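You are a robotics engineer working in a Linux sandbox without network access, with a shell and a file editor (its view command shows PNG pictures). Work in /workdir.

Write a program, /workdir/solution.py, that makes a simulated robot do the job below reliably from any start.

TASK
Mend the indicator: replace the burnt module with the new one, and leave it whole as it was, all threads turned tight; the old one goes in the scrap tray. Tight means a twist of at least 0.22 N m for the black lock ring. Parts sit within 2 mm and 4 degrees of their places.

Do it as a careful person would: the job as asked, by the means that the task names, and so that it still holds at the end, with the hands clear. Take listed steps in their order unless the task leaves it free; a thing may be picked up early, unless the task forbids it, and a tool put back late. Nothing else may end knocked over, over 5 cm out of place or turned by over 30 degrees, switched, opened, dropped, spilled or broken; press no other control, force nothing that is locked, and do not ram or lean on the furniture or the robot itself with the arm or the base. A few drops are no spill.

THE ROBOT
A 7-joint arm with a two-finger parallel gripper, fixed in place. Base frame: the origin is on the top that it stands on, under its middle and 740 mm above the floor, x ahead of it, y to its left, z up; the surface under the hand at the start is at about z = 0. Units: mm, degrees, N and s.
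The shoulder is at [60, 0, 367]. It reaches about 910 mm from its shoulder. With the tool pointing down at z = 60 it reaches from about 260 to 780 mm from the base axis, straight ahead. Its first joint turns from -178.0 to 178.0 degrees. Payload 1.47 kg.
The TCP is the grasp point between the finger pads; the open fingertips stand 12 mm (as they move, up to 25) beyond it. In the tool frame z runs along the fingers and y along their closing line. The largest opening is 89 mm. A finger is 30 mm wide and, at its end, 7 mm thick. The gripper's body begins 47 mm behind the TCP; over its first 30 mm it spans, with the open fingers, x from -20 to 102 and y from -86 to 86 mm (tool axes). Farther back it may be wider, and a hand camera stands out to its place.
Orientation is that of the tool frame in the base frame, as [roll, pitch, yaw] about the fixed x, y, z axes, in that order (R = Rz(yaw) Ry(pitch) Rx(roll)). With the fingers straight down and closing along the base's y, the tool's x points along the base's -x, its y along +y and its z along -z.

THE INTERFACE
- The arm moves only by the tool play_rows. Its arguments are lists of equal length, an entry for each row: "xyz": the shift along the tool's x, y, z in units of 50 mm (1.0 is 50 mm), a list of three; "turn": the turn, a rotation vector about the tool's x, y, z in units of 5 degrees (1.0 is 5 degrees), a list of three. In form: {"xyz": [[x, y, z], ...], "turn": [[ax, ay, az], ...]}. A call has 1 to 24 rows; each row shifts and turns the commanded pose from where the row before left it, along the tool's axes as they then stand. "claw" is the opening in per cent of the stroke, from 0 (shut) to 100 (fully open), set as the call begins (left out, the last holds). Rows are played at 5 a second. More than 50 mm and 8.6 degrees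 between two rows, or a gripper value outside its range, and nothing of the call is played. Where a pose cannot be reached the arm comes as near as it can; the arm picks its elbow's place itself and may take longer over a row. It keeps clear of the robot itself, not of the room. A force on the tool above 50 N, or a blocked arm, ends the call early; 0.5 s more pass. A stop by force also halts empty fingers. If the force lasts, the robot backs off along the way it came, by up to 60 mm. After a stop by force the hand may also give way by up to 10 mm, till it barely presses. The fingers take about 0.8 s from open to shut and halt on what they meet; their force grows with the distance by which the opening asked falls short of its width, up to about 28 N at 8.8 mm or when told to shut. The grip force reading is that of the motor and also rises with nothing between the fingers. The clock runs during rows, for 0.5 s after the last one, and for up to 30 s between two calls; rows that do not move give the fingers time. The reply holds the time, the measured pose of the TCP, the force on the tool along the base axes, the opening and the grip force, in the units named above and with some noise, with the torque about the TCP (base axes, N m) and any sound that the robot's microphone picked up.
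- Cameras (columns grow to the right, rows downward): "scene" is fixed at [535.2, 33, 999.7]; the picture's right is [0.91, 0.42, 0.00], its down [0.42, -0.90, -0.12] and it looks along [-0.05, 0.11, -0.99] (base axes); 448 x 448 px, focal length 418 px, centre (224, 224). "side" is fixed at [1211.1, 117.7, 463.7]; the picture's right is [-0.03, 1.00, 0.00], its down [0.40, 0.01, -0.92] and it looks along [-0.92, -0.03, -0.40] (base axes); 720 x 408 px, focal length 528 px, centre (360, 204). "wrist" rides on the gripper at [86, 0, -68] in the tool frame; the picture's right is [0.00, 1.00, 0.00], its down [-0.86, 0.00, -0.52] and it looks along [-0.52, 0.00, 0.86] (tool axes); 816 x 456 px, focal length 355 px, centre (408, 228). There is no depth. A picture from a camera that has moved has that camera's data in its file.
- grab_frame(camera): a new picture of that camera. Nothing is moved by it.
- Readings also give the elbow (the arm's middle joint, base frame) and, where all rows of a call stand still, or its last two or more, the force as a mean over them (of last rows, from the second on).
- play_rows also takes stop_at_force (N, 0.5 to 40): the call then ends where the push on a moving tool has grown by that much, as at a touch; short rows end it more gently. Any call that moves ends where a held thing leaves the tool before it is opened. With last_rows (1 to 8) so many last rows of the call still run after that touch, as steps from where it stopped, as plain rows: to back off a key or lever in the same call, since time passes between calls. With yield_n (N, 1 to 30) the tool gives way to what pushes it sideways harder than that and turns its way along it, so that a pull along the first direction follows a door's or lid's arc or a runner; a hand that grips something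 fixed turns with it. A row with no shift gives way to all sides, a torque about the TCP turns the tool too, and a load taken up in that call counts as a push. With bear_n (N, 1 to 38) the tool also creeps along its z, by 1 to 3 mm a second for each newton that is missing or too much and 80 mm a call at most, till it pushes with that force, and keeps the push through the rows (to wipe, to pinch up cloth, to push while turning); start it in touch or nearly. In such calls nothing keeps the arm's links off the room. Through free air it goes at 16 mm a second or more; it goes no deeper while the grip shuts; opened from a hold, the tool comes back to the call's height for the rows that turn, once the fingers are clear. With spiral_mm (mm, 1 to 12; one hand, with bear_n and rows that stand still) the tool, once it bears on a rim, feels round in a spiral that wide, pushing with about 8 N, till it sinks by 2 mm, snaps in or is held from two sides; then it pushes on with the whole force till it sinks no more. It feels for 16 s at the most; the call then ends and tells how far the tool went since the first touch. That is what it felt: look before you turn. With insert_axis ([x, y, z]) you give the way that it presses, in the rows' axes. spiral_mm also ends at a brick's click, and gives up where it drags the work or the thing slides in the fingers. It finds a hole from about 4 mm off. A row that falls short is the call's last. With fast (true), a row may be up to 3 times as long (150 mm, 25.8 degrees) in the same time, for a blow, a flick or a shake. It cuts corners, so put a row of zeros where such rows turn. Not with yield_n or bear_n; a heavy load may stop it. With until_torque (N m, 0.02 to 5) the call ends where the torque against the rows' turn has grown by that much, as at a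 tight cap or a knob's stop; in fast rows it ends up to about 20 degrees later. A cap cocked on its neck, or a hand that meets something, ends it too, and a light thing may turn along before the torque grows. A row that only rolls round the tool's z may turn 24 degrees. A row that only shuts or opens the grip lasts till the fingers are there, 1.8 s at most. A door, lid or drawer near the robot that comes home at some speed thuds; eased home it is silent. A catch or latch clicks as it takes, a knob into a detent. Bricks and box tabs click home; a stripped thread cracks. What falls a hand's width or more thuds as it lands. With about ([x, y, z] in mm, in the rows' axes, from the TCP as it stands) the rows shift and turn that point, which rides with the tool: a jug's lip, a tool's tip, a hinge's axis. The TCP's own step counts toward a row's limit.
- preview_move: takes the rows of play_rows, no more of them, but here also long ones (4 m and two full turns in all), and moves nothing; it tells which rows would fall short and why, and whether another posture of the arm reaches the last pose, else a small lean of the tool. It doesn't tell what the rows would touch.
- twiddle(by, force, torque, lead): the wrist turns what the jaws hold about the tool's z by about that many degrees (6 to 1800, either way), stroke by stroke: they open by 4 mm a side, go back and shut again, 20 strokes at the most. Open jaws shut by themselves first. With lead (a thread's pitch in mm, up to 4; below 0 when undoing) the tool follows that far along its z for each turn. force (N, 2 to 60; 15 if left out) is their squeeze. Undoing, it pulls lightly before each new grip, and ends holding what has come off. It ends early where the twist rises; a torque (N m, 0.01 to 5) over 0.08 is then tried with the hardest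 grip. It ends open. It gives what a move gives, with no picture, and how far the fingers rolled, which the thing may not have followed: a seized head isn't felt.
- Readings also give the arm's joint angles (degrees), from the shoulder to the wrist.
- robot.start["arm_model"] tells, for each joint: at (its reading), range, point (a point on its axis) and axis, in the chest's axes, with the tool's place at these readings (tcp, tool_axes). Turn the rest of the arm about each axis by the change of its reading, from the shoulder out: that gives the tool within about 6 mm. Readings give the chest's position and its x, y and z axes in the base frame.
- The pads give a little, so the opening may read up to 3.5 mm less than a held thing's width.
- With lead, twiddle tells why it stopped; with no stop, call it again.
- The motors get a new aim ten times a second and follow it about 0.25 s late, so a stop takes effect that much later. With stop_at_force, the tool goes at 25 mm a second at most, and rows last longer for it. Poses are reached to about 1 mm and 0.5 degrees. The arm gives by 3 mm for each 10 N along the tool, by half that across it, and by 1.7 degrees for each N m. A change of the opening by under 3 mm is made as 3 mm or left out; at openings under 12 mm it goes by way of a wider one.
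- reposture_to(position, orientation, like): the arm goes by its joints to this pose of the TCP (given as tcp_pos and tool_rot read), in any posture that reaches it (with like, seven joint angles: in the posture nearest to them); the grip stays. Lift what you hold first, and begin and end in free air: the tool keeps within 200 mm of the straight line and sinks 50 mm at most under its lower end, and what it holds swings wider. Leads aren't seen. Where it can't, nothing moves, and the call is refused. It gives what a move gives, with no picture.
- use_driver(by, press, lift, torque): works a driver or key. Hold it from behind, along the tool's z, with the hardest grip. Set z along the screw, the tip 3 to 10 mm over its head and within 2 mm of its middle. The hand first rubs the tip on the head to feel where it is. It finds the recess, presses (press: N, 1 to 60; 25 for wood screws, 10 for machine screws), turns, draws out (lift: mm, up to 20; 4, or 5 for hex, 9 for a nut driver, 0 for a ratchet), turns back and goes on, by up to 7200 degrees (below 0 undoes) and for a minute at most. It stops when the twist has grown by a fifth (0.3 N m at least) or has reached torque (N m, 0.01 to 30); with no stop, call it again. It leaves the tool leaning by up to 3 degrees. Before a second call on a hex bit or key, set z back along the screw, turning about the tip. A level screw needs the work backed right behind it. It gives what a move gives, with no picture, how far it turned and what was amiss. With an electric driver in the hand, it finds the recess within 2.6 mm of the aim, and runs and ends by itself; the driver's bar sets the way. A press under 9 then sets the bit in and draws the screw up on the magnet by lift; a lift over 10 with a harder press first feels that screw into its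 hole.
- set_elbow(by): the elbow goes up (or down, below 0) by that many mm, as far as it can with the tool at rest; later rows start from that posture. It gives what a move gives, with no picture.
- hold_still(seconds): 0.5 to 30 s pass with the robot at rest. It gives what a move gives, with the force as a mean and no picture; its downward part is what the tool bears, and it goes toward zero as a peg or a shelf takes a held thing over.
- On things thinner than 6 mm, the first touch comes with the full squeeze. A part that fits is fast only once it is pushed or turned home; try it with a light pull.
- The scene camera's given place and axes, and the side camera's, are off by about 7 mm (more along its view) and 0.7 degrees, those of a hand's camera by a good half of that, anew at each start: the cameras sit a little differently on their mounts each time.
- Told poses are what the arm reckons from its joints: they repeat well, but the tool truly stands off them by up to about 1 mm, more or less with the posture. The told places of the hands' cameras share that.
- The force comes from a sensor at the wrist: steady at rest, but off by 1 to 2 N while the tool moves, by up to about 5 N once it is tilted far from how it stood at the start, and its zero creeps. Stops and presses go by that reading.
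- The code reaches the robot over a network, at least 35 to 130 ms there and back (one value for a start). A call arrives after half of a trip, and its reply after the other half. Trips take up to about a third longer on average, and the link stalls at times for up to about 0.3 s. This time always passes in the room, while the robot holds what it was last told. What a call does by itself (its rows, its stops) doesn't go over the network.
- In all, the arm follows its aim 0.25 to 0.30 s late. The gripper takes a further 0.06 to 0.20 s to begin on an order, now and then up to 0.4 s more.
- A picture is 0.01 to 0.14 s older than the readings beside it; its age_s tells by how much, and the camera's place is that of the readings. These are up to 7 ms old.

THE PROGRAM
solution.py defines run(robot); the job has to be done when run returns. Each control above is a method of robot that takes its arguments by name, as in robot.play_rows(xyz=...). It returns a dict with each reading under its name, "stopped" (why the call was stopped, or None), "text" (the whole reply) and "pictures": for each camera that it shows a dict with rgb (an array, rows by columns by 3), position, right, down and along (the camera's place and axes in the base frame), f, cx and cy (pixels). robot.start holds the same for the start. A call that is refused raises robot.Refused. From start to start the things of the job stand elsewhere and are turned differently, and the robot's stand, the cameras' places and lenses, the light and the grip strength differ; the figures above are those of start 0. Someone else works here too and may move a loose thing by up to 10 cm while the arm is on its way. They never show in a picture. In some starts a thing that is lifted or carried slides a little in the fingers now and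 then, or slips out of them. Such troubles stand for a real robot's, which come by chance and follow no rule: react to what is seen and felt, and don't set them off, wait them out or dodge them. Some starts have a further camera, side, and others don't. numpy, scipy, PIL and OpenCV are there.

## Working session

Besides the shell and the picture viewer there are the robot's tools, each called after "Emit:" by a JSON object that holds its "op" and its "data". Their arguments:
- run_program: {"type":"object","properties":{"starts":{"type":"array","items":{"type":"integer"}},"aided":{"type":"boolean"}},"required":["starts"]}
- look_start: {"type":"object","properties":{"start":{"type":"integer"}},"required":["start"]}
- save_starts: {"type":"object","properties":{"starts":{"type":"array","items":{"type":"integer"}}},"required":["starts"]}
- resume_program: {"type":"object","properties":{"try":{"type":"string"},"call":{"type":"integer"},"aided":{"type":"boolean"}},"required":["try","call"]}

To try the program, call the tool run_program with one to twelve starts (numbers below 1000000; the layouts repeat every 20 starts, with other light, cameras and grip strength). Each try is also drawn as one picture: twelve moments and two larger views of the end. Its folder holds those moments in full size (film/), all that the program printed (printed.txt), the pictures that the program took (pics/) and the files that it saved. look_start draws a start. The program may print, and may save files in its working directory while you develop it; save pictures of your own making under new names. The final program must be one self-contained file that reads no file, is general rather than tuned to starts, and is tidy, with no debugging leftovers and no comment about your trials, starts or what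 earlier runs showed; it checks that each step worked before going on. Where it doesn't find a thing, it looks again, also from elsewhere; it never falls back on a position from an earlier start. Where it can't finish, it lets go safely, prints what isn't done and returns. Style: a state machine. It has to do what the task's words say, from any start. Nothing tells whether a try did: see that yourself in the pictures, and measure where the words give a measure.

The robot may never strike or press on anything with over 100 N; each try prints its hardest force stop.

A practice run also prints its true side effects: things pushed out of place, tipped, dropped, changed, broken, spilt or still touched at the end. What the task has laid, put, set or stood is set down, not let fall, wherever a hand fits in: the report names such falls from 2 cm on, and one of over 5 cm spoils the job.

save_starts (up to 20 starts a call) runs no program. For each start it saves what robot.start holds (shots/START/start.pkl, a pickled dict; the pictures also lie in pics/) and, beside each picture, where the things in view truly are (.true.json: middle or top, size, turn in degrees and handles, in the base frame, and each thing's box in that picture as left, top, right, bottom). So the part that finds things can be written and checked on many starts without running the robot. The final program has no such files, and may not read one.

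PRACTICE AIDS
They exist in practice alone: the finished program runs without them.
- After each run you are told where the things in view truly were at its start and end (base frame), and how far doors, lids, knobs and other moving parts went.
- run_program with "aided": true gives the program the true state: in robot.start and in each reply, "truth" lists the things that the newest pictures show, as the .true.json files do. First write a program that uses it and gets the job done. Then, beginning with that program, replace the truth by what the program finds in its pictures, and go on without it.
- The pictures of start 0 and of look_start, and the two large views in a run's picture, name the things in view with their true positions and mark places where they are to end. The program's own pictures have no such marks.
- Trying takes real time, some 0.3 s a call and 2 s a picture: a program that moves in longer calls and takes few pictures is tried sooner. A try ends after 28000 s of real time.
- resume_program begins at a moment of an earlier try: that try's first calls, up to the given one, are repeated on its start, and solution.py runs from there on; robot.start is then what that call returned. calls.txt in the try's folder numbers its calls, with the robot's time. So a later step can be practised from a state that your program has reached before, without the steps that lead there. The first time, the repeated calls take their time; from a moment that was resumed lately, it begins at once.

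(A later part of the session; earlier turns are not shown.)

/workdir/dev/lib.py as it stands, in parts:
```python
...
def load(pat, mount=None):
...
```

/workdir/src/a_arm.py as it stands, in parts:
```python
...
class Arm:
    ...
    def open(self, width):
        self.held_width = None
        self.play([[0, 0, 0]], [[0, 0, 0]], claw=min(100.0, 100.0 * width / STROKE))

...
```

Emit:
{"op": "run_program", "data": {"starts": [39,25,37,21], "aided": true}}

```text
start 39: the program ran to its end; ended at 569 s after 407 calls; force stops 0; side effects: none; picture: runs/020_start39/film.png
truly, at the start (base frame, mm): new module middle [503.0, -206.0, 11.0], turned -172.0 degrees; amber dome middle [350.0, -80.0, 65.0], turned 180.0 degrees; black lock ring middle [350.0, -80.0, 43.0], turned 180.0 degrees; scrap top [130.0, -170.0, 4.0], turned 180.0 degrees; spares tray middle [503.0, -206.0, 10.0], turned -172.0 degrees; leaflet middle [238.0, -423.0, 133.0], turned -177.0 degrees; scrap tray middle [130.0, -170.0, 10.0], turned 180.0 degrees
truly, at the end (base frame, mm): new module middle [350.0, -81.0, 51.0], turned -162.0 degrees; reflector cup middle [510.0, 60.0, 12.0], turned -157.0 degrees; white diffuser middle [499.0, -40.0, 8.0], turned -170.0 degrees; amber dome middle [350.0, -200.0, 21.0], turned -172.0 degrees; black lock ring middle [400.0, 49.0, 8.0], turned -39.0 degrees; burnt module middle [136.0, -190.0, 11.0], turned 129.0 degrees; scrap top [130.0, -170.0, 4.0], turned 180.0 degrees; spares tray middle [503.0, -206.0, 10.0], turned -172.0 degrees; scrap tray middle [130.0, -170.0, 10.0], turned 180.0 degrees; leaflet middle [238.0, -423.0, 133.0], turned -177.0 degrees
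78.2] p -0.3 [-0.1, 1.0, -1.6] foot 46.1 off [-0.17  0.82]
 514.9   load [349.53 -80.63  67.  ] moved [ 0. -0.  0.] lean -0.3>-0.3 w 21.6 #55 T ([350.0, -81.0, 67.0], 'tilt', 0, 'yaw', -162.0)
 520.2   feel -11.0 True [351.1 -80.6  78.9] p -0.5 [0.0, 0.9, -1.3] foot 46.8 off [0.13 0.49]
 522.3   load [350.83 -81.26  66.2 ] moved [ 0. -0. -0.] lean -0.3>-0.3 w 21.6 #56 T ([351.0, -82.0, 66.0], 'tilt', 0, 'yaw', -162.0)
 527.6   feel -11.0 True [351.2 -81.   79.4] p -0.3 [0.1, 0.7, -0.9] foot 47.3 off [0.37 0.24]
 529.7   load [350.67 -80.37  66.3 ] moved [-0.  0.  0.] lean -0.3>-0.3 w 21.6 #57 T ([351.0, -81.0, 66.0], 'tilt', 0, 'yaw', -162.0)
 535.4   feel -11.0 True [350.2 -81.   76.3] p -0.3 [0.4, 0.7, -0.7] foot 44.2 off [-0.63  0.24]
 537.9 LOCATE newmodule q [ -55.   30.   51.  137.  133.  -32. -130.]
 547.2   study new module like 0.93/0.93 n2 raw [349.58 -80.44  50.64] tilt 4.4 -> [349.58 -80.44  50.64] #59 T ([350.0, -81.0, 51.0], 'tilt', 0, 'yaw', -162.0)
 547.2 LOCATE reflector q [ -61.   28.   57.  136.  138.  -35. -135.]
locate: the arm does not get there
 551.0 LOCATE reflector q [ -47.   82.   80.  111.   94.  -78. -175.]
 552.8   elbow [ 297. -176.  402.] [ 297. -176.  402.] [ -47.   81.   80.  112.   94.  -78. -175.]
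locate: the arm does not get there
 553.6 LOCATE reflector q [ -48.   87.   84.  112.   90.  -84. -175.]
 555.4   elbow [ 297.1 -180.2  375. ] [ 297.  -179.9  380.9] [ -47.   86.   83.  112.   91.  -82. -175.]
locate: the arm does not get there
 556.2 LOCATE reflector q [ -47.   86.   83.  112.   91.  -82. -175.]
 558.0   elbow [ 297.  -179.9  380.9] [ 296.9 -179.   388. ] [ -47.   84.   82.  112.   92.  -81. -175.]
locate: the arm does not get there
 558.8 LOCATE reflector q [ -47.   84.   82.  111.   93.  -80. -176.]
 560.6   elbow [ 296.9 -178.9  392. ] [ 296.9 -178.9  392. ] [ -47.   84.   82.  111.   93.  -80. -176.]
locate: the arm does not get there
 561.4 LOCATE reflector q [ -47.   84.   82.  111.   92.  -81. -176.]
 563.2   elbow [ 297.1 -179.2  388.1] [ 297.1 -179.2  388.1] [ -47.   84.   82.  111.   92.  -81. -176.]
locate: the arm does not get there
 564.0 LEAVE reflector q [ -47.   84.   82.  111.   92.  -81. -176.]
 565.8   elbow [ 297.1 -179.2  388.1] [ 297.1 -179.2  388.1] [ -47.   84.   82.  111.   92.  -81. -176.]
not done: seat the reflector
not done: seat the diffuser
not done: seat the dome
not done: seat the lock ring
not done: the lock ring is not seen to be home and tight
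 568.6 end; setbacks 10 cpu 12

start 25: the program ran to its end; ended at 680 s after 445 calls; force stops 0; side effects: none; picture: runs/020_start25/film.png
truly, at the start (base frame, mm): new module middle [782.0, 29.0, 11.0], turned 167.0 degrees; amber dome middle [550.0, 70.0, 65.0], turned 180.0 degrees; black lock ring middle [550.0, 70.0, 43.0], turned 180.0 degrees; scrap top [330.0, -20.0, 4.0], turned 180.0 degrees; leaflet middle [534.0, -216.0, 133.0], turned 173.0 degrees; scrap tray middle [330.0, -20.0, 10.0], turned 180.0 degrees
truly, at the end (base frame, mm): new module middle [551.0, 70.0, 51.0], turned 173.0 degrees; amber dome middle [551.0, 70.0, 65.0], turned 179.0 degrees; black lock ring middle [550.0, 70.0, 43.0], turned 159.0 degrees; burnt module middle [330.0, -19.0, 11.0], turned -132.0 degrees; scrap top [330.0, -20.0, 4.0], turned 180.0 degrees; leaflet middle [534.0, -216.0, 133.0], turned 173.0 degrees; spares tray middle [782.0, 29.0, 10.0], turned 167.0 degrees; scrap tray middle [330.0, -20.0, 10.0], turned 180.0 degrees
   2.  35.  -2.]
 528.3   study lock ring like 0.73/0.73 n2 raw [550.1  199.8    7.95] tilt 0.3 -> [550.14 199.79   8.  ] #61 T ([550.0, 199.0, 8.0], 'tilt', 0, 'yaw', -5.0)
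 528.3 PICK lockring q [ 18.  35.   4. 114.  -5.  32.   4.]
 533.9   feel -48.0 False [549.6 199.9  25.2] p -0.4 [-0.1, -0.4, 0.4] 
 540.7   measure lock ring [549.74 199.78   8.  ] d [-0.31 -0.23 -0.  ] tcp [549.5 199.9  24.2] h 22.1 p -0.0 w 57.6 #62 T ([550.0, 199.0, 8.0], 'tilt', 0, 'yaw', -5.0)
 540.7 SEAT lockring q [ 19.  43.   3. 112.  -6.  26.   4.]
 545.9   load [550.36  69.6  107.1 ] moved [-0.  0.  0.] lean -0.0>-0.0 w 57.6 #63 T ([550.0, 69.0, 107.0], 'tilt', 1, 'yaw', -19.0)
 559.5   feel -54.0 True [549.9  70.6  64.2] p -0.3 [-0.7, -0.6, 1.0] foot 40.0 off [-0.61 -0.18]
 561.9 LOCATE lockring q [  7.  29.   1. 122.  -0.  29.   0.]
 570.9   study lock ring like 0.77/0.77 n2 raw [550.32  70.55  47.92] tilt 1.6 -> [550.32  70.55  47.92] #65 T ([550.0, 70.0, 48.0], 'tilt', 0, 'yaw', -19.0)
 570.9 TIGHTEN  q [  8.  25.  -0. 123.  -0.  32.   0.]
 577.1   feel -21.5 False [551.1  70.2  65.4] p 0.2 [-0.1, -0.4, 0.3] 
 585.9   turn (160.0, 10.0) {'until_torque': 0.15} False by 160.2 [550.2  70.7  62.7] [-0.4, -0.1, 2.2] Tz 0.05 w 57.6
 599.9   turn (160.0, 10.0) {'until_torque': 0.15} False by 160.2 [550.6  70.1  61.7] [0.4, 0.1, 3.5] Tz 0.04 w 58.0
 614.7   turn (160.0, 10.0) {'until_torque': 0.15} False by 160.1 [550.4  70.5  61.4] [-1.1, 0.0, 2.9] Tz 0.05 w 58.0
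 628.7   turn (160.0, 10.0) {'until_torque': 0.15} False by 160.2 [550.   71.6  60.6] [-2.1, 1.0, 3.2] Tz 0.04 w 58.0
 642.5   turn (160.0, 10.0) {'until_torque': 0.15} False by 159.8 [550.1  70.9  58.3] [-0.5, 0.2, 0.3] Tz 0.0 w 57.6
 654.2   turn (160.0, 10.0) {'until_torque': 0.15} True by 100.0 [550.7  70.8  58.6] [0.4, 0.5, 0.8] Tz -0.25 w 57.1
 655.6   turn (-8.0, 2.0) {} False by -8.7 [550.8  70.8  58.6] [0.1, -0.7, 0.7] Tz 0.01 w 56.8
 659.4   turn (24.0, 1.0) {'until_torque': 0.55} True by 8.0 [550.7  70.8  58.4] [-0.1, -0.3, 0.4] Tz -0.13 w 57.1
 659.4 VERIFY  q [ 15.  34.  -6. 121.   8.  26.  13.]
 668.7   study lock ring like 0.71/0.71 n2 raw [550.45  70.54  42.9 ] tilt 1.7 -> [550.45  70.54  42.9 ] #67 T ([550.0, 70.0, 43.0], 'tilt', 0, 'yaw', 159.0)
 676.8   study dome like 0.94/0.94 n2 raw [551.31  70.64  65.19] tilt 0.3 -> [551.31  70.64  65.19] #69 T ([551.0, 70.0, 65.0], 'tilt', 0, 'yaw', 179.0)
 676.8 LEAVE  q [ 14.  22.  -6. 123.   3.  35.  -2.]
the indicator is mended
 679.5 end; setbacks 1 cpu 13

start 37: the program ran to its end; ended at 665 s after 435 calls; force stops 0; side effects: none; picture: runs/020_start37/film.png
truly, at the start (base frame, mm): new module middle [547.0, -84.0, 11.0], turned -178.0 degrees; amber dome middle [400.0, 20.0, 65.0], turned 180.0 degrees; black lock ring middle [400.0, 20.0, 43.0], turned 180.0 degrees; scrap top [180.0, -70.0, 4.0], turned 180.0 degrees; leaflet middle [333.0, -274.0, 133.0], turned -177.0 degrees; scrap tray middle [180.0, -70.0, 10.0], turned 180.0 degrees; spares tray middle [547.0, -84.0, 10.0], turned -178.0 degrees
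truly, at the end (base frame, mm): new module middle [401.0, 20.0, 51.0], turned 166.0 degrees; amber dome middle [400.0, 20.0, 65.0], turned 180.0 degrees; black lock ring middle [400.0, 20.0, 43.0], turned 157.0 degrees; burnt module middle [207.0, -70.0, 11.0], turned 177.0 degrees; scrap top [180.0, -70.0, 4.0], turned 180.0 degrees; spares tray middle [547.0, -84.0, 10.0], turned -178.0 degrees; leaflet middle [333.0, -274.0, 133.0], turned -177.0 degrees; scrap tray middle [180.0, -70.0, 10.0], turned 180.0 degrees
6.  -0.  25.   0.]
 512.9   study lock ring like 0.69/0.69 n2 raw [400.68 148.94   8.05] tilt 0.3 -> [400.67 148.94   8.  ] #59 T ([401.0, 149.0, 8.0], 'tilt', 0, 'yaw', 1.0)
 512.9 PICK lockring q [ 24.  16.  -0. 149.   0.  16.   0.]
 518.7   feel -48.3 False [400.1 148.3  25.6] p -0.0 [0.0, 0.2, 0.4] 
 528.0   measure lock ring [400.11 149.59   8.  ] d [-0.21 -0.14 -0.  ] tcp [400.4 149.8  23.8] h 23.9 p -0.0 w 58.0 #60 T ([400.0, 150.0, 8.0], 'tilt', 0, 'yaw', 1.0)
 528.0 SEAT lockring q [ 24.  28.  -0. 146.  -0.   6.   0.]
 533.2   load [400.28  20.09 106.2 ] moved [-0. -0. -0.] lean -0.0>-0.0 w 58.0 #61 T ([401.0, 20.0, 106.0], 'tilt', 0, 'yaw', -20.0)
 548.9   feel -53.4 True [400.7  19.6  65.2] p 0.3 [0.0, -0.2, 0.1] foot 41.4 off [ 0.21 -0.15]
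 551.3 LOCATE lockring q [ 12.  10.  -8. 155.   5.  14.  -4.]
 560.2   study lock ring like 0.74/0.74 n2 raw [399.92  19.68  47.38] tilt 1.0 -> [399.92  19.68  47.38] #63 T ([400.0, 20.0, 48.0], 'tilt', 0, 'yaw', -21.0)
 560.2 TIGHTEN  q [ 16.   4. -13. 156.   2.  21.  -1.]
 566.3   feel -20.9 False [399.7  19.8  64.9] p -0.0 [-0.2, -0.2, 0.3] 
 578.1   turn (160.0, 10.0) {'until_torque': 0.15} False by 160.3 [400.1  19.2  62. ] [-1.2, -1.6, 3.8] Tz 0.04 w 57.1
 591.5   turn (160.0, 10.0) {'until_torque': 0.15} False by 160.1 [400.   19.2  61.2] [-0.9, -1.4, -0.1] Tz 0.0 w 57.6
 604.4   turn (160.0, 10.0) {'until_torque': 0.15} False by 159.8 [400.2  19.1  60.6] [-0.9, 0.0, 0.3] Tz 0.04 w 58.0
 616.3   turn (160.0, 10.0) {'until_torque': 0.15} False by 160.4 [399.8  19.8  59. ] [-0.9, 0.8, 0.2] Tz 0.01 w 58.0
 629.3   turn (160.0, 10.0) {'until_torque': 0.15} False by 160.0 [399.9  19.2  58.9] [-2.2, -1.1, 2.3] Tz 0.02 w 58.0
 640.2   turn (160.0, 10.0) {'until_torque': 0.15} True by 100.1 [401.   19.1  57.7] [2.1, -0.2, 0.3] Tz -0.21 w 57.6
 641.6   turn (-8.0, 2.0) {} False by -8.3 [399.6  19.4  57.6] [0.6, -0.1, 0.3] Tz -0.2 w 56.9
 644.7   turn (24.0, 1.0) {'until_torque': 0.55} True by 5.0 [399.4  19.5  57.6] [-0.6, 0.2, 0.8] Tz 0.15 w 57.1
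 644.7 VERIFY  q [ 24.  18. -15. 153.  28.  10.  -5.]
 654.4   study lock ring like 0.75/0.75 n2 raw [400.04  19.31  42.59] tilt 1.8 -> [400.04  19.31  42.59] #65 T ([400.0, 20.0, 43.0], 'tilt', 0, 'yaw', 157.0)
 662.7   study dome like 0.96/0.96 n2 raw [400.35  19.4   65.05] tilt 0.2 -> [400.35  19.4   65.05] #67 T ([400.0, 20.0, 65.0], 'tilt', 0, 'yaw', 180.0)
 662.7 LEAVE  q [ 37.  -1. -34. 156.  -0.  25.   0.]
the indicator is mended
 665.4 end; setbacks 0 cpu 13

start 21: the program ran to its end; ended at 620 s after 409 calls; force stops 0; side effects: none; picture: runs/020_start21/film.png
truly, at the start (base frame, mm): new module middle [191.0, -401.0, 11.0], turned 5.0 degrees; amber dome middle [400.0, -370.0, 65.0], turned 0.0 degrees; black lock ring middle [400.0, -370.0, 43.0], turned 0.0 degrees; scrap top [620.0, -280.0, 4.0], turned 0.0 degrees; leaflet middle [402.0, -104.0, 133.0], turned 1.0 degrees
truly, at the end (base frame, mm): new module middle [401.0, -370.0, 51.0], turned 30.0 degrees; amber dome middle [400.0, -370.0, 65.0], turned 0.0 degrees; black lock ring middle [400.0, -370.0, 43.0], turned -21.0 degrees; burnt module middle [622.0, -281.0, 11.0], turned 28.0 degrees; scrap top [620.0, -280.0, 4.0], turned 0.0 degrees; leaflet middle [402.0, -104.0, 133.0], turned 1.0 degrees; spares tray middle [191.0, -401.0, 10.0], turned 5.0 degrees; scrap tray middle [620.0, -280.0, 10.0], turned 0.0 degrees
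00.58    8.54] tilt 0.4 -> [ 389.65 -500.31    8.  ] #57 T ([390.0, -501.0, 8.0], 'tilt', 0, 'yaw', 150.0)
 465.7 PICK lockring q [-68.  46.  13.  95. -15.  41.   9.]
 473.0   feel -48.0 False [ 389.9 -500.2   25.4] p -0.3 [-0.3, -0.1, 0.3] 
 477.7   measure lock ring [ 389.25 -499.99    8.  ] d [-0.42  0.31  0.  ] tcp [ 389.8 -500.5   23.8] h -56.6 p -0.2 w 58.0 #58 T ([390.0, -501.0, 8.0], 'tilt', 0, 'yaw', 150.0)
 477.7 SEAT lockring q [-66.  53.  11.  92. -15.  37.   9.]
 482.8   load [ 399.4  -369.61  107.5 ] moved [-0. -0. -0.] lean -0.2>-0.2 w 58.0 #59 T ([400.0, -370.0, 107.0], 'tilt', 0, 'yaw', 159.0)
 496.2   feel -54.5 True [ 400.2 -370.2   64.1] p -0.1 [-0.5, -0.3, 0.8] foot 40.3 off [-0.06 -0.05]
 498.6 LOCATE lockring q [-63.  31.  15. 120. -16.  30.  11.]
 507.4   study lock ring like 0.68/0.68 n2 raw [ 399.56 -369.72   48.3 ] tilt 1.0 -> [ 399.56 -369.72   48.3 ] #61 T ([400.0, -370.0, 48.0], 'tilt', 0, 'yaw', 160.0)
 507.4 TIGHTEN  q [-62.  26.  14. 121. -12.  34.   8.]
 513.6   feel -21.6 False [ 399.6 -370.6   66.1] p 0.4 [-0.4, 0.1, 0.4] 
 525.8   turn (160.0, 10.0) {'until_torque': 0.15} False by 160.2 [ 399.6 -369.9   63.5] [-0.6, 1.0, 3.6] Tz 0.03 w 57.5
 541.1   turn (160.0, 10.0) {'until_torque': 0.15} False by 160.3 [ 399.7 -369.8   62.6] [-0.8, 0.6, 3.0] Tz 0.04 w 56.8
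 554.6   turn (160.0, 10.0) {'until_torque': 0.15} False by 160.1 [ 400.  -369.8   61.9] [2.0, 1.2, 2.5] Tz 0.04 w 57.3
 568.6   turn (160.0, 10.0) {'until_torque': 0.15} False by 160.3 [ 400.1 -369.6   60. ] [-1.2, 3.8, 3.3] Tz 0.04 w 57.5
 582.4   turn (160.0, 10.0) {'until_torque': 0.15} False by 160.0 [ 399.8 -369.9   60.5] [-0.9, 0.6, 3.1] Tz 0.05 w 57.5
 593.2   turn (160.0, 10.0) {'until_torque': 0.15} True by 98.7 [ 399.9 -370.2   58.7] [0.2, -0.7, 0.6] Tz -0.02 w 57.3
 594.5   turn (-8.0, 2.0) {} False by -7.9 [ 399.9 -370.2   58.8] [0.2, -0.3, 0.8] Tz -0.01 w 57.3
 600.6   turn (24.0, 1.0) {'until_torque': 0.55} True by 19.2 [ 399.8 -369.9   58.6] [0.3, -0.1, 0.6] Tz 0.1 w 56.8
 600.6 VERIFY  q [-52.  34.   4. 120.  -5.  26.  34.]
 609.6   study lock ring like 0.66/0.66 n2 raw [ 399.62 -369.94   43.17] tilt 1.2 -> [ 399.62 -369.94   43.17] #63 T ([400.0, -370.0, 43.0], 'tilt', 0, 'yaw', -21.0)
 617.6   study dome like 0.93/0.93 n2 raw [ 399.71 -370.11   65.76] tilt 0.4 -> [ 399.71 -370.11   65.76] #65 T ([400.0, -370.0, 65.0], 'tilt', 0, 'yaw', 0.0)
 617.6 LEAVE  q [-56.  24.   8. 121.  -6.  36.   4.]
the indicator is mended
 620.2 end; setbacks 0 cpu 15
```

```bash
ls /workdir/runs
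```

```text
002_start9
003_start0
004_start0
005_start0
006_start0
007_start0
008_start0
009_start10
009_start4
010_start10
011_start10
012_start10
013_start10
013_start23
014_start30
015_start30
016_start30
017_start30
018_start30
019_start30
020_start21
020_start25
020_start37
020_start39
```

```bash
cd /workdir && cut -c1-200 runs/020_start39/printed.txt | grep -v -E "measure|  load" | head -120
```

```text
   0.0 SURVEY lockring q 
  23.7   cal [  2.69   4.16 -10.6   -0.17  -0.02   0.2 ] score 0.94 [349.84 -80.63  -0.09] ([350.0, -80.0, 65.0], 'tilt', 0, 'yaw', 180.0)
  39.4   cal [  1.11   3.53 -10.52  -0.1   -0.61   1.24] score 0.93 [350.09 -80.95   1.06] ([350.0, -80.0, 65.0], 'tilt', 0, 'yaw', 180.0)
  39.4 UNSCREW lockring q [-11.  -7.  -5. 163.  -2.  24. 102.]
  44.2   feel -21.5 False [350.6 -81.4  59.9] p -0.1 [0.0, 0.0, -0.1] 
  51.3   turn (-160.0, 20.0) {} False by -160.3 [350.7 -79.7  59.7] [2.3, 2.2, -0.2] Tz -0.03 w 57.6
  61.8   turn (-160.0, 20.0) {} False by -160.3 [350.3 -79.7  59.9] [1.7, 2.5, 0.9] Tz -0.03 w 57.2
  72.4   turn (-160.0, 20.0) {} False by -160.5 [350.5 -79.7  61.2] [1.8, 2.0, -0.1] Tz -0.02 w 56.8
  82.9   turn (-160.0, 20.0) {} False by -160.3 [350.8 -79.7  61.9] [1.5, 1.8, 0.6] Tz 0.02 w 57.2
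  84.0   feel 5.0 True [350.8 -79.7  61.9] p 0.1 [2.1, 2.0, -0.2] 
  96.5   turn (-160.0, 20.0) {} False by -160.7 [350.7 -79.7  63.8] [1.1, 4.3, 1.4] Tz -0.03 w 57.6
  97.6   feel 5.0 True [350.6 -79.8  63.8] p 0.2 [1.8, 1.7, 0.0] 
 107.8   turn (-160.0, 20.0) {} False by -160.4 [350.6 -80.4  64.6] [0.1, 3.1, -0.1] Tz 0.0 w 58.0
 109.5   feel 5.0 False [349.5 -81.   69.4] p 0.3 [-0.4, -0.3, -0.6] 
 109.5 PARK lockring q [-51.  13.  27. 161. -34.  10. -56.]
 120.8   feel -47.6 False [400.8  49.4  31.4] p 0.4 [-0.1, -0.1, -0.5] foot 6.8
 123.2   feel -14.0 True [400.5  49.6  24.2] p 0.4 [0.0, 0.0, 0.0] foot -0.4
 125.8 LOCATE lockring q [-36.  18.  36. 152. -42.  17.  75.]
 134.9   study lock ring like 0.76/0.76 n2 raw [400.45  50.13   7.97] tilt 0.4 -> [400.44  50.13   8.  ] #12 T ([400.0, 49.0, 8.0], 'tilt', 0, 'yaw', -39.0)
 134.9 PICK dome q [-38.  18.  38. 152. -39.  17.  72.]
 142.3   feel -35.3 False [350.  -80.7  84.1] p 0.1 [-0.2, 0.0, -0.4] 
 150.2 PARK dome q [-63.  10.  40. 161. -31.  13.  22.]
 160.5   feel -48.4 False [ 349.8 -200.4   45.2] p -0.0 [-0.1, 0.0, -0.6] foot 7.3
 163.1   feel -14.0 True [ 349.9 -200.    37.5] p -0.0 [-0.4, 0.0, -0.2] foot -0.4
 165.8 LOCATE dome q [-77.  19.  35. 151. -37.  17.  -1.]
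 181.9   elbow [100.9 178.  602. ] [ 22.   59.  656.1] [-45. -23.  16. 156.  -2.  40.  47.]
 188.8   study dome like 0.89/0.89 n2 raw [ 351.83 -200.46   23.15] tilt 4.0 -> [ 351.83 -200.46   23.15] #16 T ([350.0, -200.0, 21.0], 'tilt', 0, 'yaw', -172.0)
 188.8 PICK diffuser q [-30.  11.  -4. 153.   2.  16. -30.]
 195.3   feel -21.4 False [350.6 -80.2  91.3] p -0.1 [-0.1, 0.0, -0.4] 
 199.1 PARK diffuser q [-18.   4.   3. 163.  -1.  13.   1.]
 208.4   feel -48.4 False [498.5 -40.6  35.2] p 0.3 [0.0, 0.0, -0.5] foot 6.8
 211.0   feel -14.0 True [498.  -40.6  28.2] p 0.2 [0.0, 0.1, -0.2] foot -0.2
 213.8 LOCATE diffuser q [-10.  24.   4. 135.  -6.  22.   4.]
 223.2   study diffuser like 0.85/0.85 n2 raw [499.08 -40.58   6.65] tilt 0.8 -> [499.66 -40.52   7.85] #20 T ([499.0, -40.0, 8.0], 'tilt', 0, 'yaw', -170.0)
 223.2 PICK reflector q [-10.  24.   4. 134.  -5.  22.   4.]
 230.1   feel -27.2 False [349.8 -82.   76.1] p -0.2 [0.0, 0.0, -0.4] 
 235.4 PARK reflector q [-16.   9.   0. 163.  -0.   8.   0.]
 244.8   feel -47.8 False [509.9  60.2  37.9] p 0.5 [0.1, 0.1, -0.8] foot 7.0
 247.3   feel -14.0 True [510.1  60.   30.5] p 0.5 [-0.3, 0.1, -0.2] foot -0.4
 250.2 LOCATE reflector q [ -2.  25.   9. 132. -10.  23.   8.]
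 259.3   study reflector like 0.81/0.81 n2 raw [509.94  60.2   10.45] tilt 1.4 -> [510.19  60.17  12.  ] #24 T ([510.0, 60.0, 12.0], 'tilt', 0, 'yaw', -157.0)
 259.3 PICK burntmodule q [ -2.  25.   8. 132.  -9.  24.   7.]
 266.1   feel -17.5 False [350.1 -81.1  77.4] p -0.2 [0.1, 0.2, -0.6] 
 269.4 SCRAP burntmodule q [-16.   9.   1. 162.  -1.   9.   1.]
 274.2   tray scrap tray [ 135.58 -171.63    1.08] T [130.0, -170.0, 10.0]
 282.0   feel -44.5 False [ 136.1 -190.    42.6] p -0.2 [0.2, 0.1, -0.7] foot 11.3
 284.4   feel -14.0 True [ 136.2 -190.3   35.3] p -0.2 [0.1, 0.1, -0.7] foot 4.0
 286.9 LOCATE burntmodule q [-61.  -5. -14. 181. -16.   4.   8.]
 299.0   study burnt module like 0.81/0.81 n2 raw [ 135.62 -190.5    11.04] tilt 1.4 -> [ 135.66 -190.39   10.7 ] #29 T ([136.0, -190.0, 11.0], 'tilt', 0, 'yaw', 129.0)
 299.0 LOCATE newmodule q [-38.  -5. -45. 179. -38.   5.  22.]
 305.7   elbow [-202.    68.1  491. ] [-202.    68.1  491. ] [-22. -73. -40. 166. -39.  84.  35.]
 313.6   tray spares tray [ 502.64 -206.99    7.98] T [503.0, -206.0, 10.0]
 317.8   elbow [  97.  -171.2  607.8] [130. -80. 645.] [ 110.  -13. -133.  120.  -12.   51.  -21.]
 336.7   study new module like 0.80/0.80 n2 raw [ 504.68 -208.2    13.79] tilt 1.6 -> [ 504.68 -208.2    13.79] #32 T ([503.0, -206.0, 11.0], 'tilt', 0, 'yaw', -172.0)
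 336.7 PICK newmodule q [ 124.  -34. -150.  122.  -31.   32.   22.]
 342.0   feel -39.8 False [ 504.6 -208.5   40. ] p -0.1 [0.0, 0.2, -1.1] 
 347.3 SEAT newmodule q [ 127.  -40. -155.  120.  -37.   28.   26.]
 358.5   feel -11.0 True [351.4 -81.5  78.6] p 1.7 [1.3, -0.5, -1.8] foot 47.1 off [ 0.9  -0.66]
 364.2   feel -11.0 True [350.8 -80.9  81.6] p 1.4 [0.3, 0.2, -1.4] foot 50.1 off [0.26 0.27]
 371.5   feel -11.0 True [351.8 -81.3  77.7] p 1.3 [0.4, -0.1, -1.0] foot 46.2 off [ 1.16 -0.33]
 379.1   feel -11.0 True [349.2 -81.1  81.6] p 1.4 [0.4, 0.2, -1.1] foot 50.1 off [-1.34  0.07]
 386.4   feel -11.0 True [351.8 -81.7  77.8] p 1.4 [0.3, 0.3, -1.0] foot 46.3 off [ 1.26 -0.53]
 392.1   feel -11.0 True [348.9 -80.7  81.6] p 1.7 [0.2, 0.6, -0.8] foot 50.1 off [-1.6   0.14]
seat: the new module does not go into its seat
 393.1 PARK newmodule q [ 107.   -7. -130.  164.  -28.   11.   20.]
 401.1   feel -48.0 False [290.7  50.5  38.7] p 1.4 [0.6, 0.7, -1.1] foot 7.2
 403.4   feel -14.0 True [291.1  49.9  32.2] p 1.3 [0.0, 0.5, 0.2] foot 0.7
 406.1 LOCATE newmodule q [101.   7. -72. 172.  54.   7. -37.]
 412.7   elbow [ 76.9 119.2 640.2] [101.   69.  653.9] [ 97.   9. -68. 171.  55.  10.  32.]
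 416.6   study new module like 0.86/0.86 n2 raw [291.84  49.88   8.36] tilt 2.1 -> [291.84  49.88   8.36] #42 T ([290.0, 51.0, 7.0], 'tilt', 0, 'yaw', -134.0)
the new module is not yet where it is to go
 416.6 PICK newmodule q [ 81.   3. -59. 174.  28.   5. -18.]
 423.9   feel -45.7 False [291.   49.3  34.9] p -0.1 [0.6, 0.6, -1.2] 
 427.2 SEAT newmodule q [ 36.  20.  -5. 160.  95.   2. -76.]
 436.9   feel -11.0 True [349.8 -80.5  78.3] p 2.3 [0.5, 0.5, -0.7] foot 46.0 off [0.77 0.13]
 443.8   feel -11.0 True [349.3 -81.1  81.5] p 2.3 [0.9, 1.0, -1.0] foot 49.2 off [ 0.27 -0.47]
 449.0   feel -11.0 True [349.1 -80.2  79.6] p 5.5 [0.2, 0.7, -1.2] foot 47.7 off [1.03 0.22]
 453.8   feel -11.0 True [347.7 -80.4  81.4] p 5.6 [1.2, 1.1, -0.6] foot 49.5 off [-0.32  0.01]
 463.1   feel -11.0 True [349.5 -80.2  78.5] p 5.0 [0.6, 1.0, -0.8] foot 46.6 off [1.25 0.37]
 468.4   feel -11.0 True [347.8 -80.   79.8] p 5.7 [1.7, 1.4, -1.6] foot 47.9 off [-0.16  0.49]
seat: the new module does not go into its seat
 469.4 PARK newmodule q [ -55.   24.   54.  146.  122.  -25. -115.]
 477.1   feel -48.3 False [288.1  49.4  39.2] p 5.3 [0.5, 0.7, -1.3] foot 7.3
 478.9   feel -14.0 True [287.7  49.3  34.5] p 5.3 [0.7, 0.5, -0.4] foot 2.6
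 482.0 LOCATE newmodule q [ -11.   12.   38.  158.  129.  -12. -116.]
 491.3   study new module like 0.87/0.87 n2 raw [288.18  51.15   6.06] tilt 2.0 -> [288.47  51.23   6.7 ] #52 T ([289.0, 51.0, 7.0], 'tilt', 0, 'yaw', -134.0)
the new module is not yet where it is to go
 491.3 PICK newmodule q [ -22.   22.   48.  152.  129.  -21. -119.]
 498.0   feel -47.8 False [289.   50.9  32.4] p -0.1 [0.4, 0.7, -1.1] 
 504.4 SEAT newmodule q [  8.  24.  20. 154. 111.  -8. -97.]
 512.8   feel -11.0 True [350.7 -80.3  78.2] p -0.3 [-0.1, 1.0, -1.6] foot 46.1 off [-0.17  0.82]
 520.2   feel -11.0 True [351.1 -80.6  78.9] p -0.5 [0.0, 0.9, -1.3] foot 46.8 off [0.13 0.49]
 527.6   feel -11.0 True [351.2 -81.   79.4] p -0.3 [0.1, 0.7, -0.9] foot 47.3 off [0.37 0.24]
 535.4   feel -11.0 True [350.2 -81.   76.3] p -0.3 [0.4, 0.7, -0.7] foot 44.2 off [-0.63  0.24]
 537.9 LOCATE newmodule q [ -55.   30.   51.  137.  133.  -32. -130.]
 547.2   study new module like 0.93/0.93 n2 raw [349.58 -80.44  50.64] tilt 4.4 -> [349.58 -80.44  50.64] #59 T ([350.0, -81.0, 51.0], 'tilt', 0, 'yaw', -162.0)
 547.2 LOCATE reflector q [ -61.   28.   57.  136.  138.  -35. -135.]
locate: the arm does not get there
 551.0 LOCATE reflector q [ -47.   82.   80.  111.   94.  -78. -175.]
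 552.8   elbow [ 297. -176.  402.] [ 297. -176.  402.] [ -47.   81.   80.  112.   94.  -78. -175.]
locate: the arm does not get there
 553.6 LOCATE reflector q [ -48.   87.   84.  112.   90.  -84. -175.]
 555.4   elbow [ 297.1 -180.2  375. ] [ 297.  -179.9  380.9] [ -47.   86.   83.  112.   91.  -82. -175.]
locate: the arm does not get there
 556.2 LOCATE reflector q [ -47.   86.   83.  112.   91.  -82. -175.]
 558.0   elbow [ 297.  -179.9  380.9] [ 296.9 -179.   388. ] [ -47.   84.   82.  112.   92.  -81. -175.]
locate: the arm does not get there
 558.8 LOCATE reflector q [ -47.   84.   82.  111.   93.  -80. -176.]
 560.6   elbow [ 296.9 -178.9  392. ] [ 296.9 -178.9  392. ] [ -47.   84.   82.  111.   93.  -80. -176.]
locate: the arm does not get there
 561.4 LOCATE reflector q [ -47.   84.   82.  111.   92.  -81. -176.]
 563.2   elbow [ 297.1 -179.2  388.1] [ 297.1 -179.2  388.1] [ -47.   84.   82.  111.   92.  -81. -176.]
locate: the arm does not get there
 564.0 LEAVE reflector q [ -47.   84.   82.  111.   92.  -81. -176.]
 565.8   elbow [ 297.1 -179.2  388.1] [ 297.1 -179.2  388.1] [ -47.   84.   82.  111.   92.  -81. -176.]
not done: seat the reflector
not done: seat the diffuser
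not done: seat the dome
not done: seat the lock ring
not done: the lock ring is not seen to be home and tight
```

```bash
cd /workdir && for s in 25 37 21; do echo "== $s"; grep -E "^[a-z]|STOP|SOUND|elbow|off \[|moved" runs/020_start$s/printed.txt | grep -v -E "moved \[[- ]*0\. +-?0\. +-?0\.\]|feel 5.0" | cut -c1-200; done; grep -h study runs/020_start*/printed.txt | awk '{print $3, $4, $5, $6, $7}' | sed -E 's/ (module|ring)//' | awk '{split($3,a,"/"); if(!($1 in m)||a[1]<m[$1])m[$1]=a[1]} END{for(k in m)print k,m[k]}'; python3 -c "
import pickle; d=pickle.load(open('shots/0/start.pkl','rb')); print(d['arm_model']['range'])"; sed -n '/SCRAP/,/SEAT/p' runs/020_start37/printed.txt | cut -c1-180
```

```text
== 25
 116.1   load [550.25 199.74  63.08] moved [-0.65  0.04 -0.28] lean -0.2>0.4 w 57.6 #10 T ([550.0, 199.0, 63.0], 'tilt', 0, 'yaw', -5.0)
the new module is not yet where it is to go
 366.6   feel -11.0 True [551.9  70.5  78.2] p 0.4 [-0.3, -0.3, 0.3] foot 46.8 off [ 0.39 -0.49]
 373.5   feel -11.0 True [551.5  70.8  75.3] p 0.2 [-0.1, -0.4, 0.6] foot 43.9 off [-0.1  -0.15]
 417.7   feel -21.7 True [551.5  70.8  75.7] p -0.0 [0.1, -0.4, 0.8] foot 44.2 off [0.33 0.19]
 460.6   feel -12.6 True [551.2  70.9  89.7] p 0.2 [-0.2, -0.4, 0.8] foot 61.9 off [0.21 0.05]
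 506.9   feel -40.7 True [551.3  70.9  83.3] p 0.1 [-0.2, -0.4, 0.7] foot 44.5 off [0.54 0.17]
 559.5   feel -54.0 True [549.9  70.6  64.2] p -0.3 [-0.7, -0.6, 1.0] foot 40.0 off [-0.61 -0.18]
the indicator is mended
== 37
 346.3   feel -11.0 True [400.3  20.4  78. ] p -0.1 [0.1, -0.1, 0.1] foot 46.3 off [-0.26  0.62]
 351.8   feel -11.0 True [400.4  20.   77.6] p -0.0 [-0.1, 0.0, 0.5] foot 45.9 off [-0.11  0.05]
 356.9   feel -11.0 True [400.7  19.7  78.4] p -0.1 [0.3, -0.1, 0.7] foot 46.7 off [ 0.14 -0.08]
 362.8   feel -11.0 True [400.1  19.9  75.5] p -0.1 [0.2, -0.1, 0.4] foot 43.8 off [-0.46  0.12]
 404.8   feel -21.3 True [400.7  19.1  75. ] p -0.2 [0.2, 0.1, 0.5] foot 43.7 off [ 0.56 -0.61]
 445.0   feel -12.3 True [400.5  19.7  89.6] p -0.0 [0.2, 0.1, 0.4] foot 61.9 off [ 0.05 -0.19]
 491.2   feel -39.9 True [401.2  19.4  82.7] p -0.2 [0.1, -0.2, 0.7] foot 43.8 off [ 0.54 -0.35]
 548.9   feel -53.4 True [400.7  19.6  65.2] p 0.3 [0.0, -0.2, 0.1] foot 41.4 off [ 0.21 -0.15]
the indicator is mended
== 21
 117.5   load [ 389.99 -500.03   64.57] moved [-0.16  0.25 -1.26] lean -0.2>0.3 w 57.5 #10 T ([391.0, -501.0, 64.0], 'tilt', 0, 'yaw', 150.0)
 312.1   feel -11.0 True [ 399.6 -369.3   77.5] p 0.4 [-0.4, -0.2, 0.5] foot 46.2 off [-0.09  0.35]
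 317.6   feel -11.0 True [ 399.5 -369.2   75.2] p 0.3 [-0.4, -0.2, 0.8] foot 43.9 off [-0.35  0.37]
 358.0   feel -21.1 True [ 400.4 -369.7   74.9] p -0.4 [-0.4, -0.2, 0.9] foot 43.8 off [0.34 0.12]
 398.1   feel -13.6 True [ 400.  -369.9   89.1] p -0.4 [-0.3, -0.2, 0.7] foot 62.0 off [ 0.37 -0.43]
 443.8   feel -40.6 True [ 399.3 -369.6   83.4] p -0.6 [-0.1, -0.3, 0.6] foot 44.1 off [-0.18 -0.08]
 496.2   feel -54.5 True [ 400.2 -370.2   64.1] p -0.1 [-0.5, -0.3, 0.8] foot 40.3 off [-0.06 -0.05]
the indicator is mended
lock 0.63
new 0.80
reflector 0.74
diffuser 0.81
dome 0.89
burnt 0.70
[[-175.0, 175.0], [-116.0, 118.0], [-175.0, 175.0], [-3.0, 181.0], [-175.0, 175.0], [-95.0, 178.0], [-175.0, 175.0]]
 257.5 SCRAP burntmodule q [-18.  14.  17. 154. -18.  13.  14.]
 262.3   tray scrap tray [184.14 -68.96  -1.  ] T [180.0, -70.0, 10.0]
 264.8   load [205.66 -69.88  64.11] moved [ 0. -0. -0.] lean 0.0>0.0 w 22.1 #27 T ([206.0, -70.0, 64.0], 'tilt', 10, 'yaw', 178.0)
 268.2   feel -44.6 False [211.6 -69.6  44.1] p -10.3 [0.6, 0.7, 0.6] foot 12.5
 270.5   feel -14.0 True [212.  -69.9  37. ] p -10.3 [0.3, 0.0, 0.7] foot 5.4
 273.4 LOCATE burntmodule q [-40. -10.  22. 181.   0.  18. -20.]
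 281.5   study burnt module like 0.70/0.70 n2 raw [206.89 -69.94  11.07] tilt 0.7 -> [206.69 -70.02  10.7 ] #29 T ([207.0, -70.0, 11.0], 'tilt', 0, 'yaw', 177.0)
 281.5 LOCATE newmodule q [-40.  -8.  21. 179.  -1.  17. -19.]
 293.4   tray spares tray [547.6  -82.98   0.87] T [547.0, -84.0, 10.0]
 314.6   study new module like 0.88/0.88 n2 raw [547.4  -84.07  11.  ] tilt 1.4 -> [547.5  -84.06  10.7 ] #32 T ([547.0, -84.0, 11.0], 'tilt', 0, 'yaw', -178.0)
 314.6 PICK newmodule q [-11.  29.   1. 123.  -1.  28.   1.]
 326.9   feel -42.1 False [548.5 -83.7  38.2] p -0.1 [0.0, 0.3, 0.1] 
 334.2   measure new module [546.52 -84.02  10.7 ] d [-0.82 -0.41 -0.  ] tcp [546.8 -83.8  35.7] h 20.0 p -0.1 w 22.1 #33 T ([547.0, -83.0, 11.0], 'tilt', 0, 'yaw', -178.0)
 334.2 SEAT newmodule q [-13.  37.   3. 121.  -5.  22. -26.]
```

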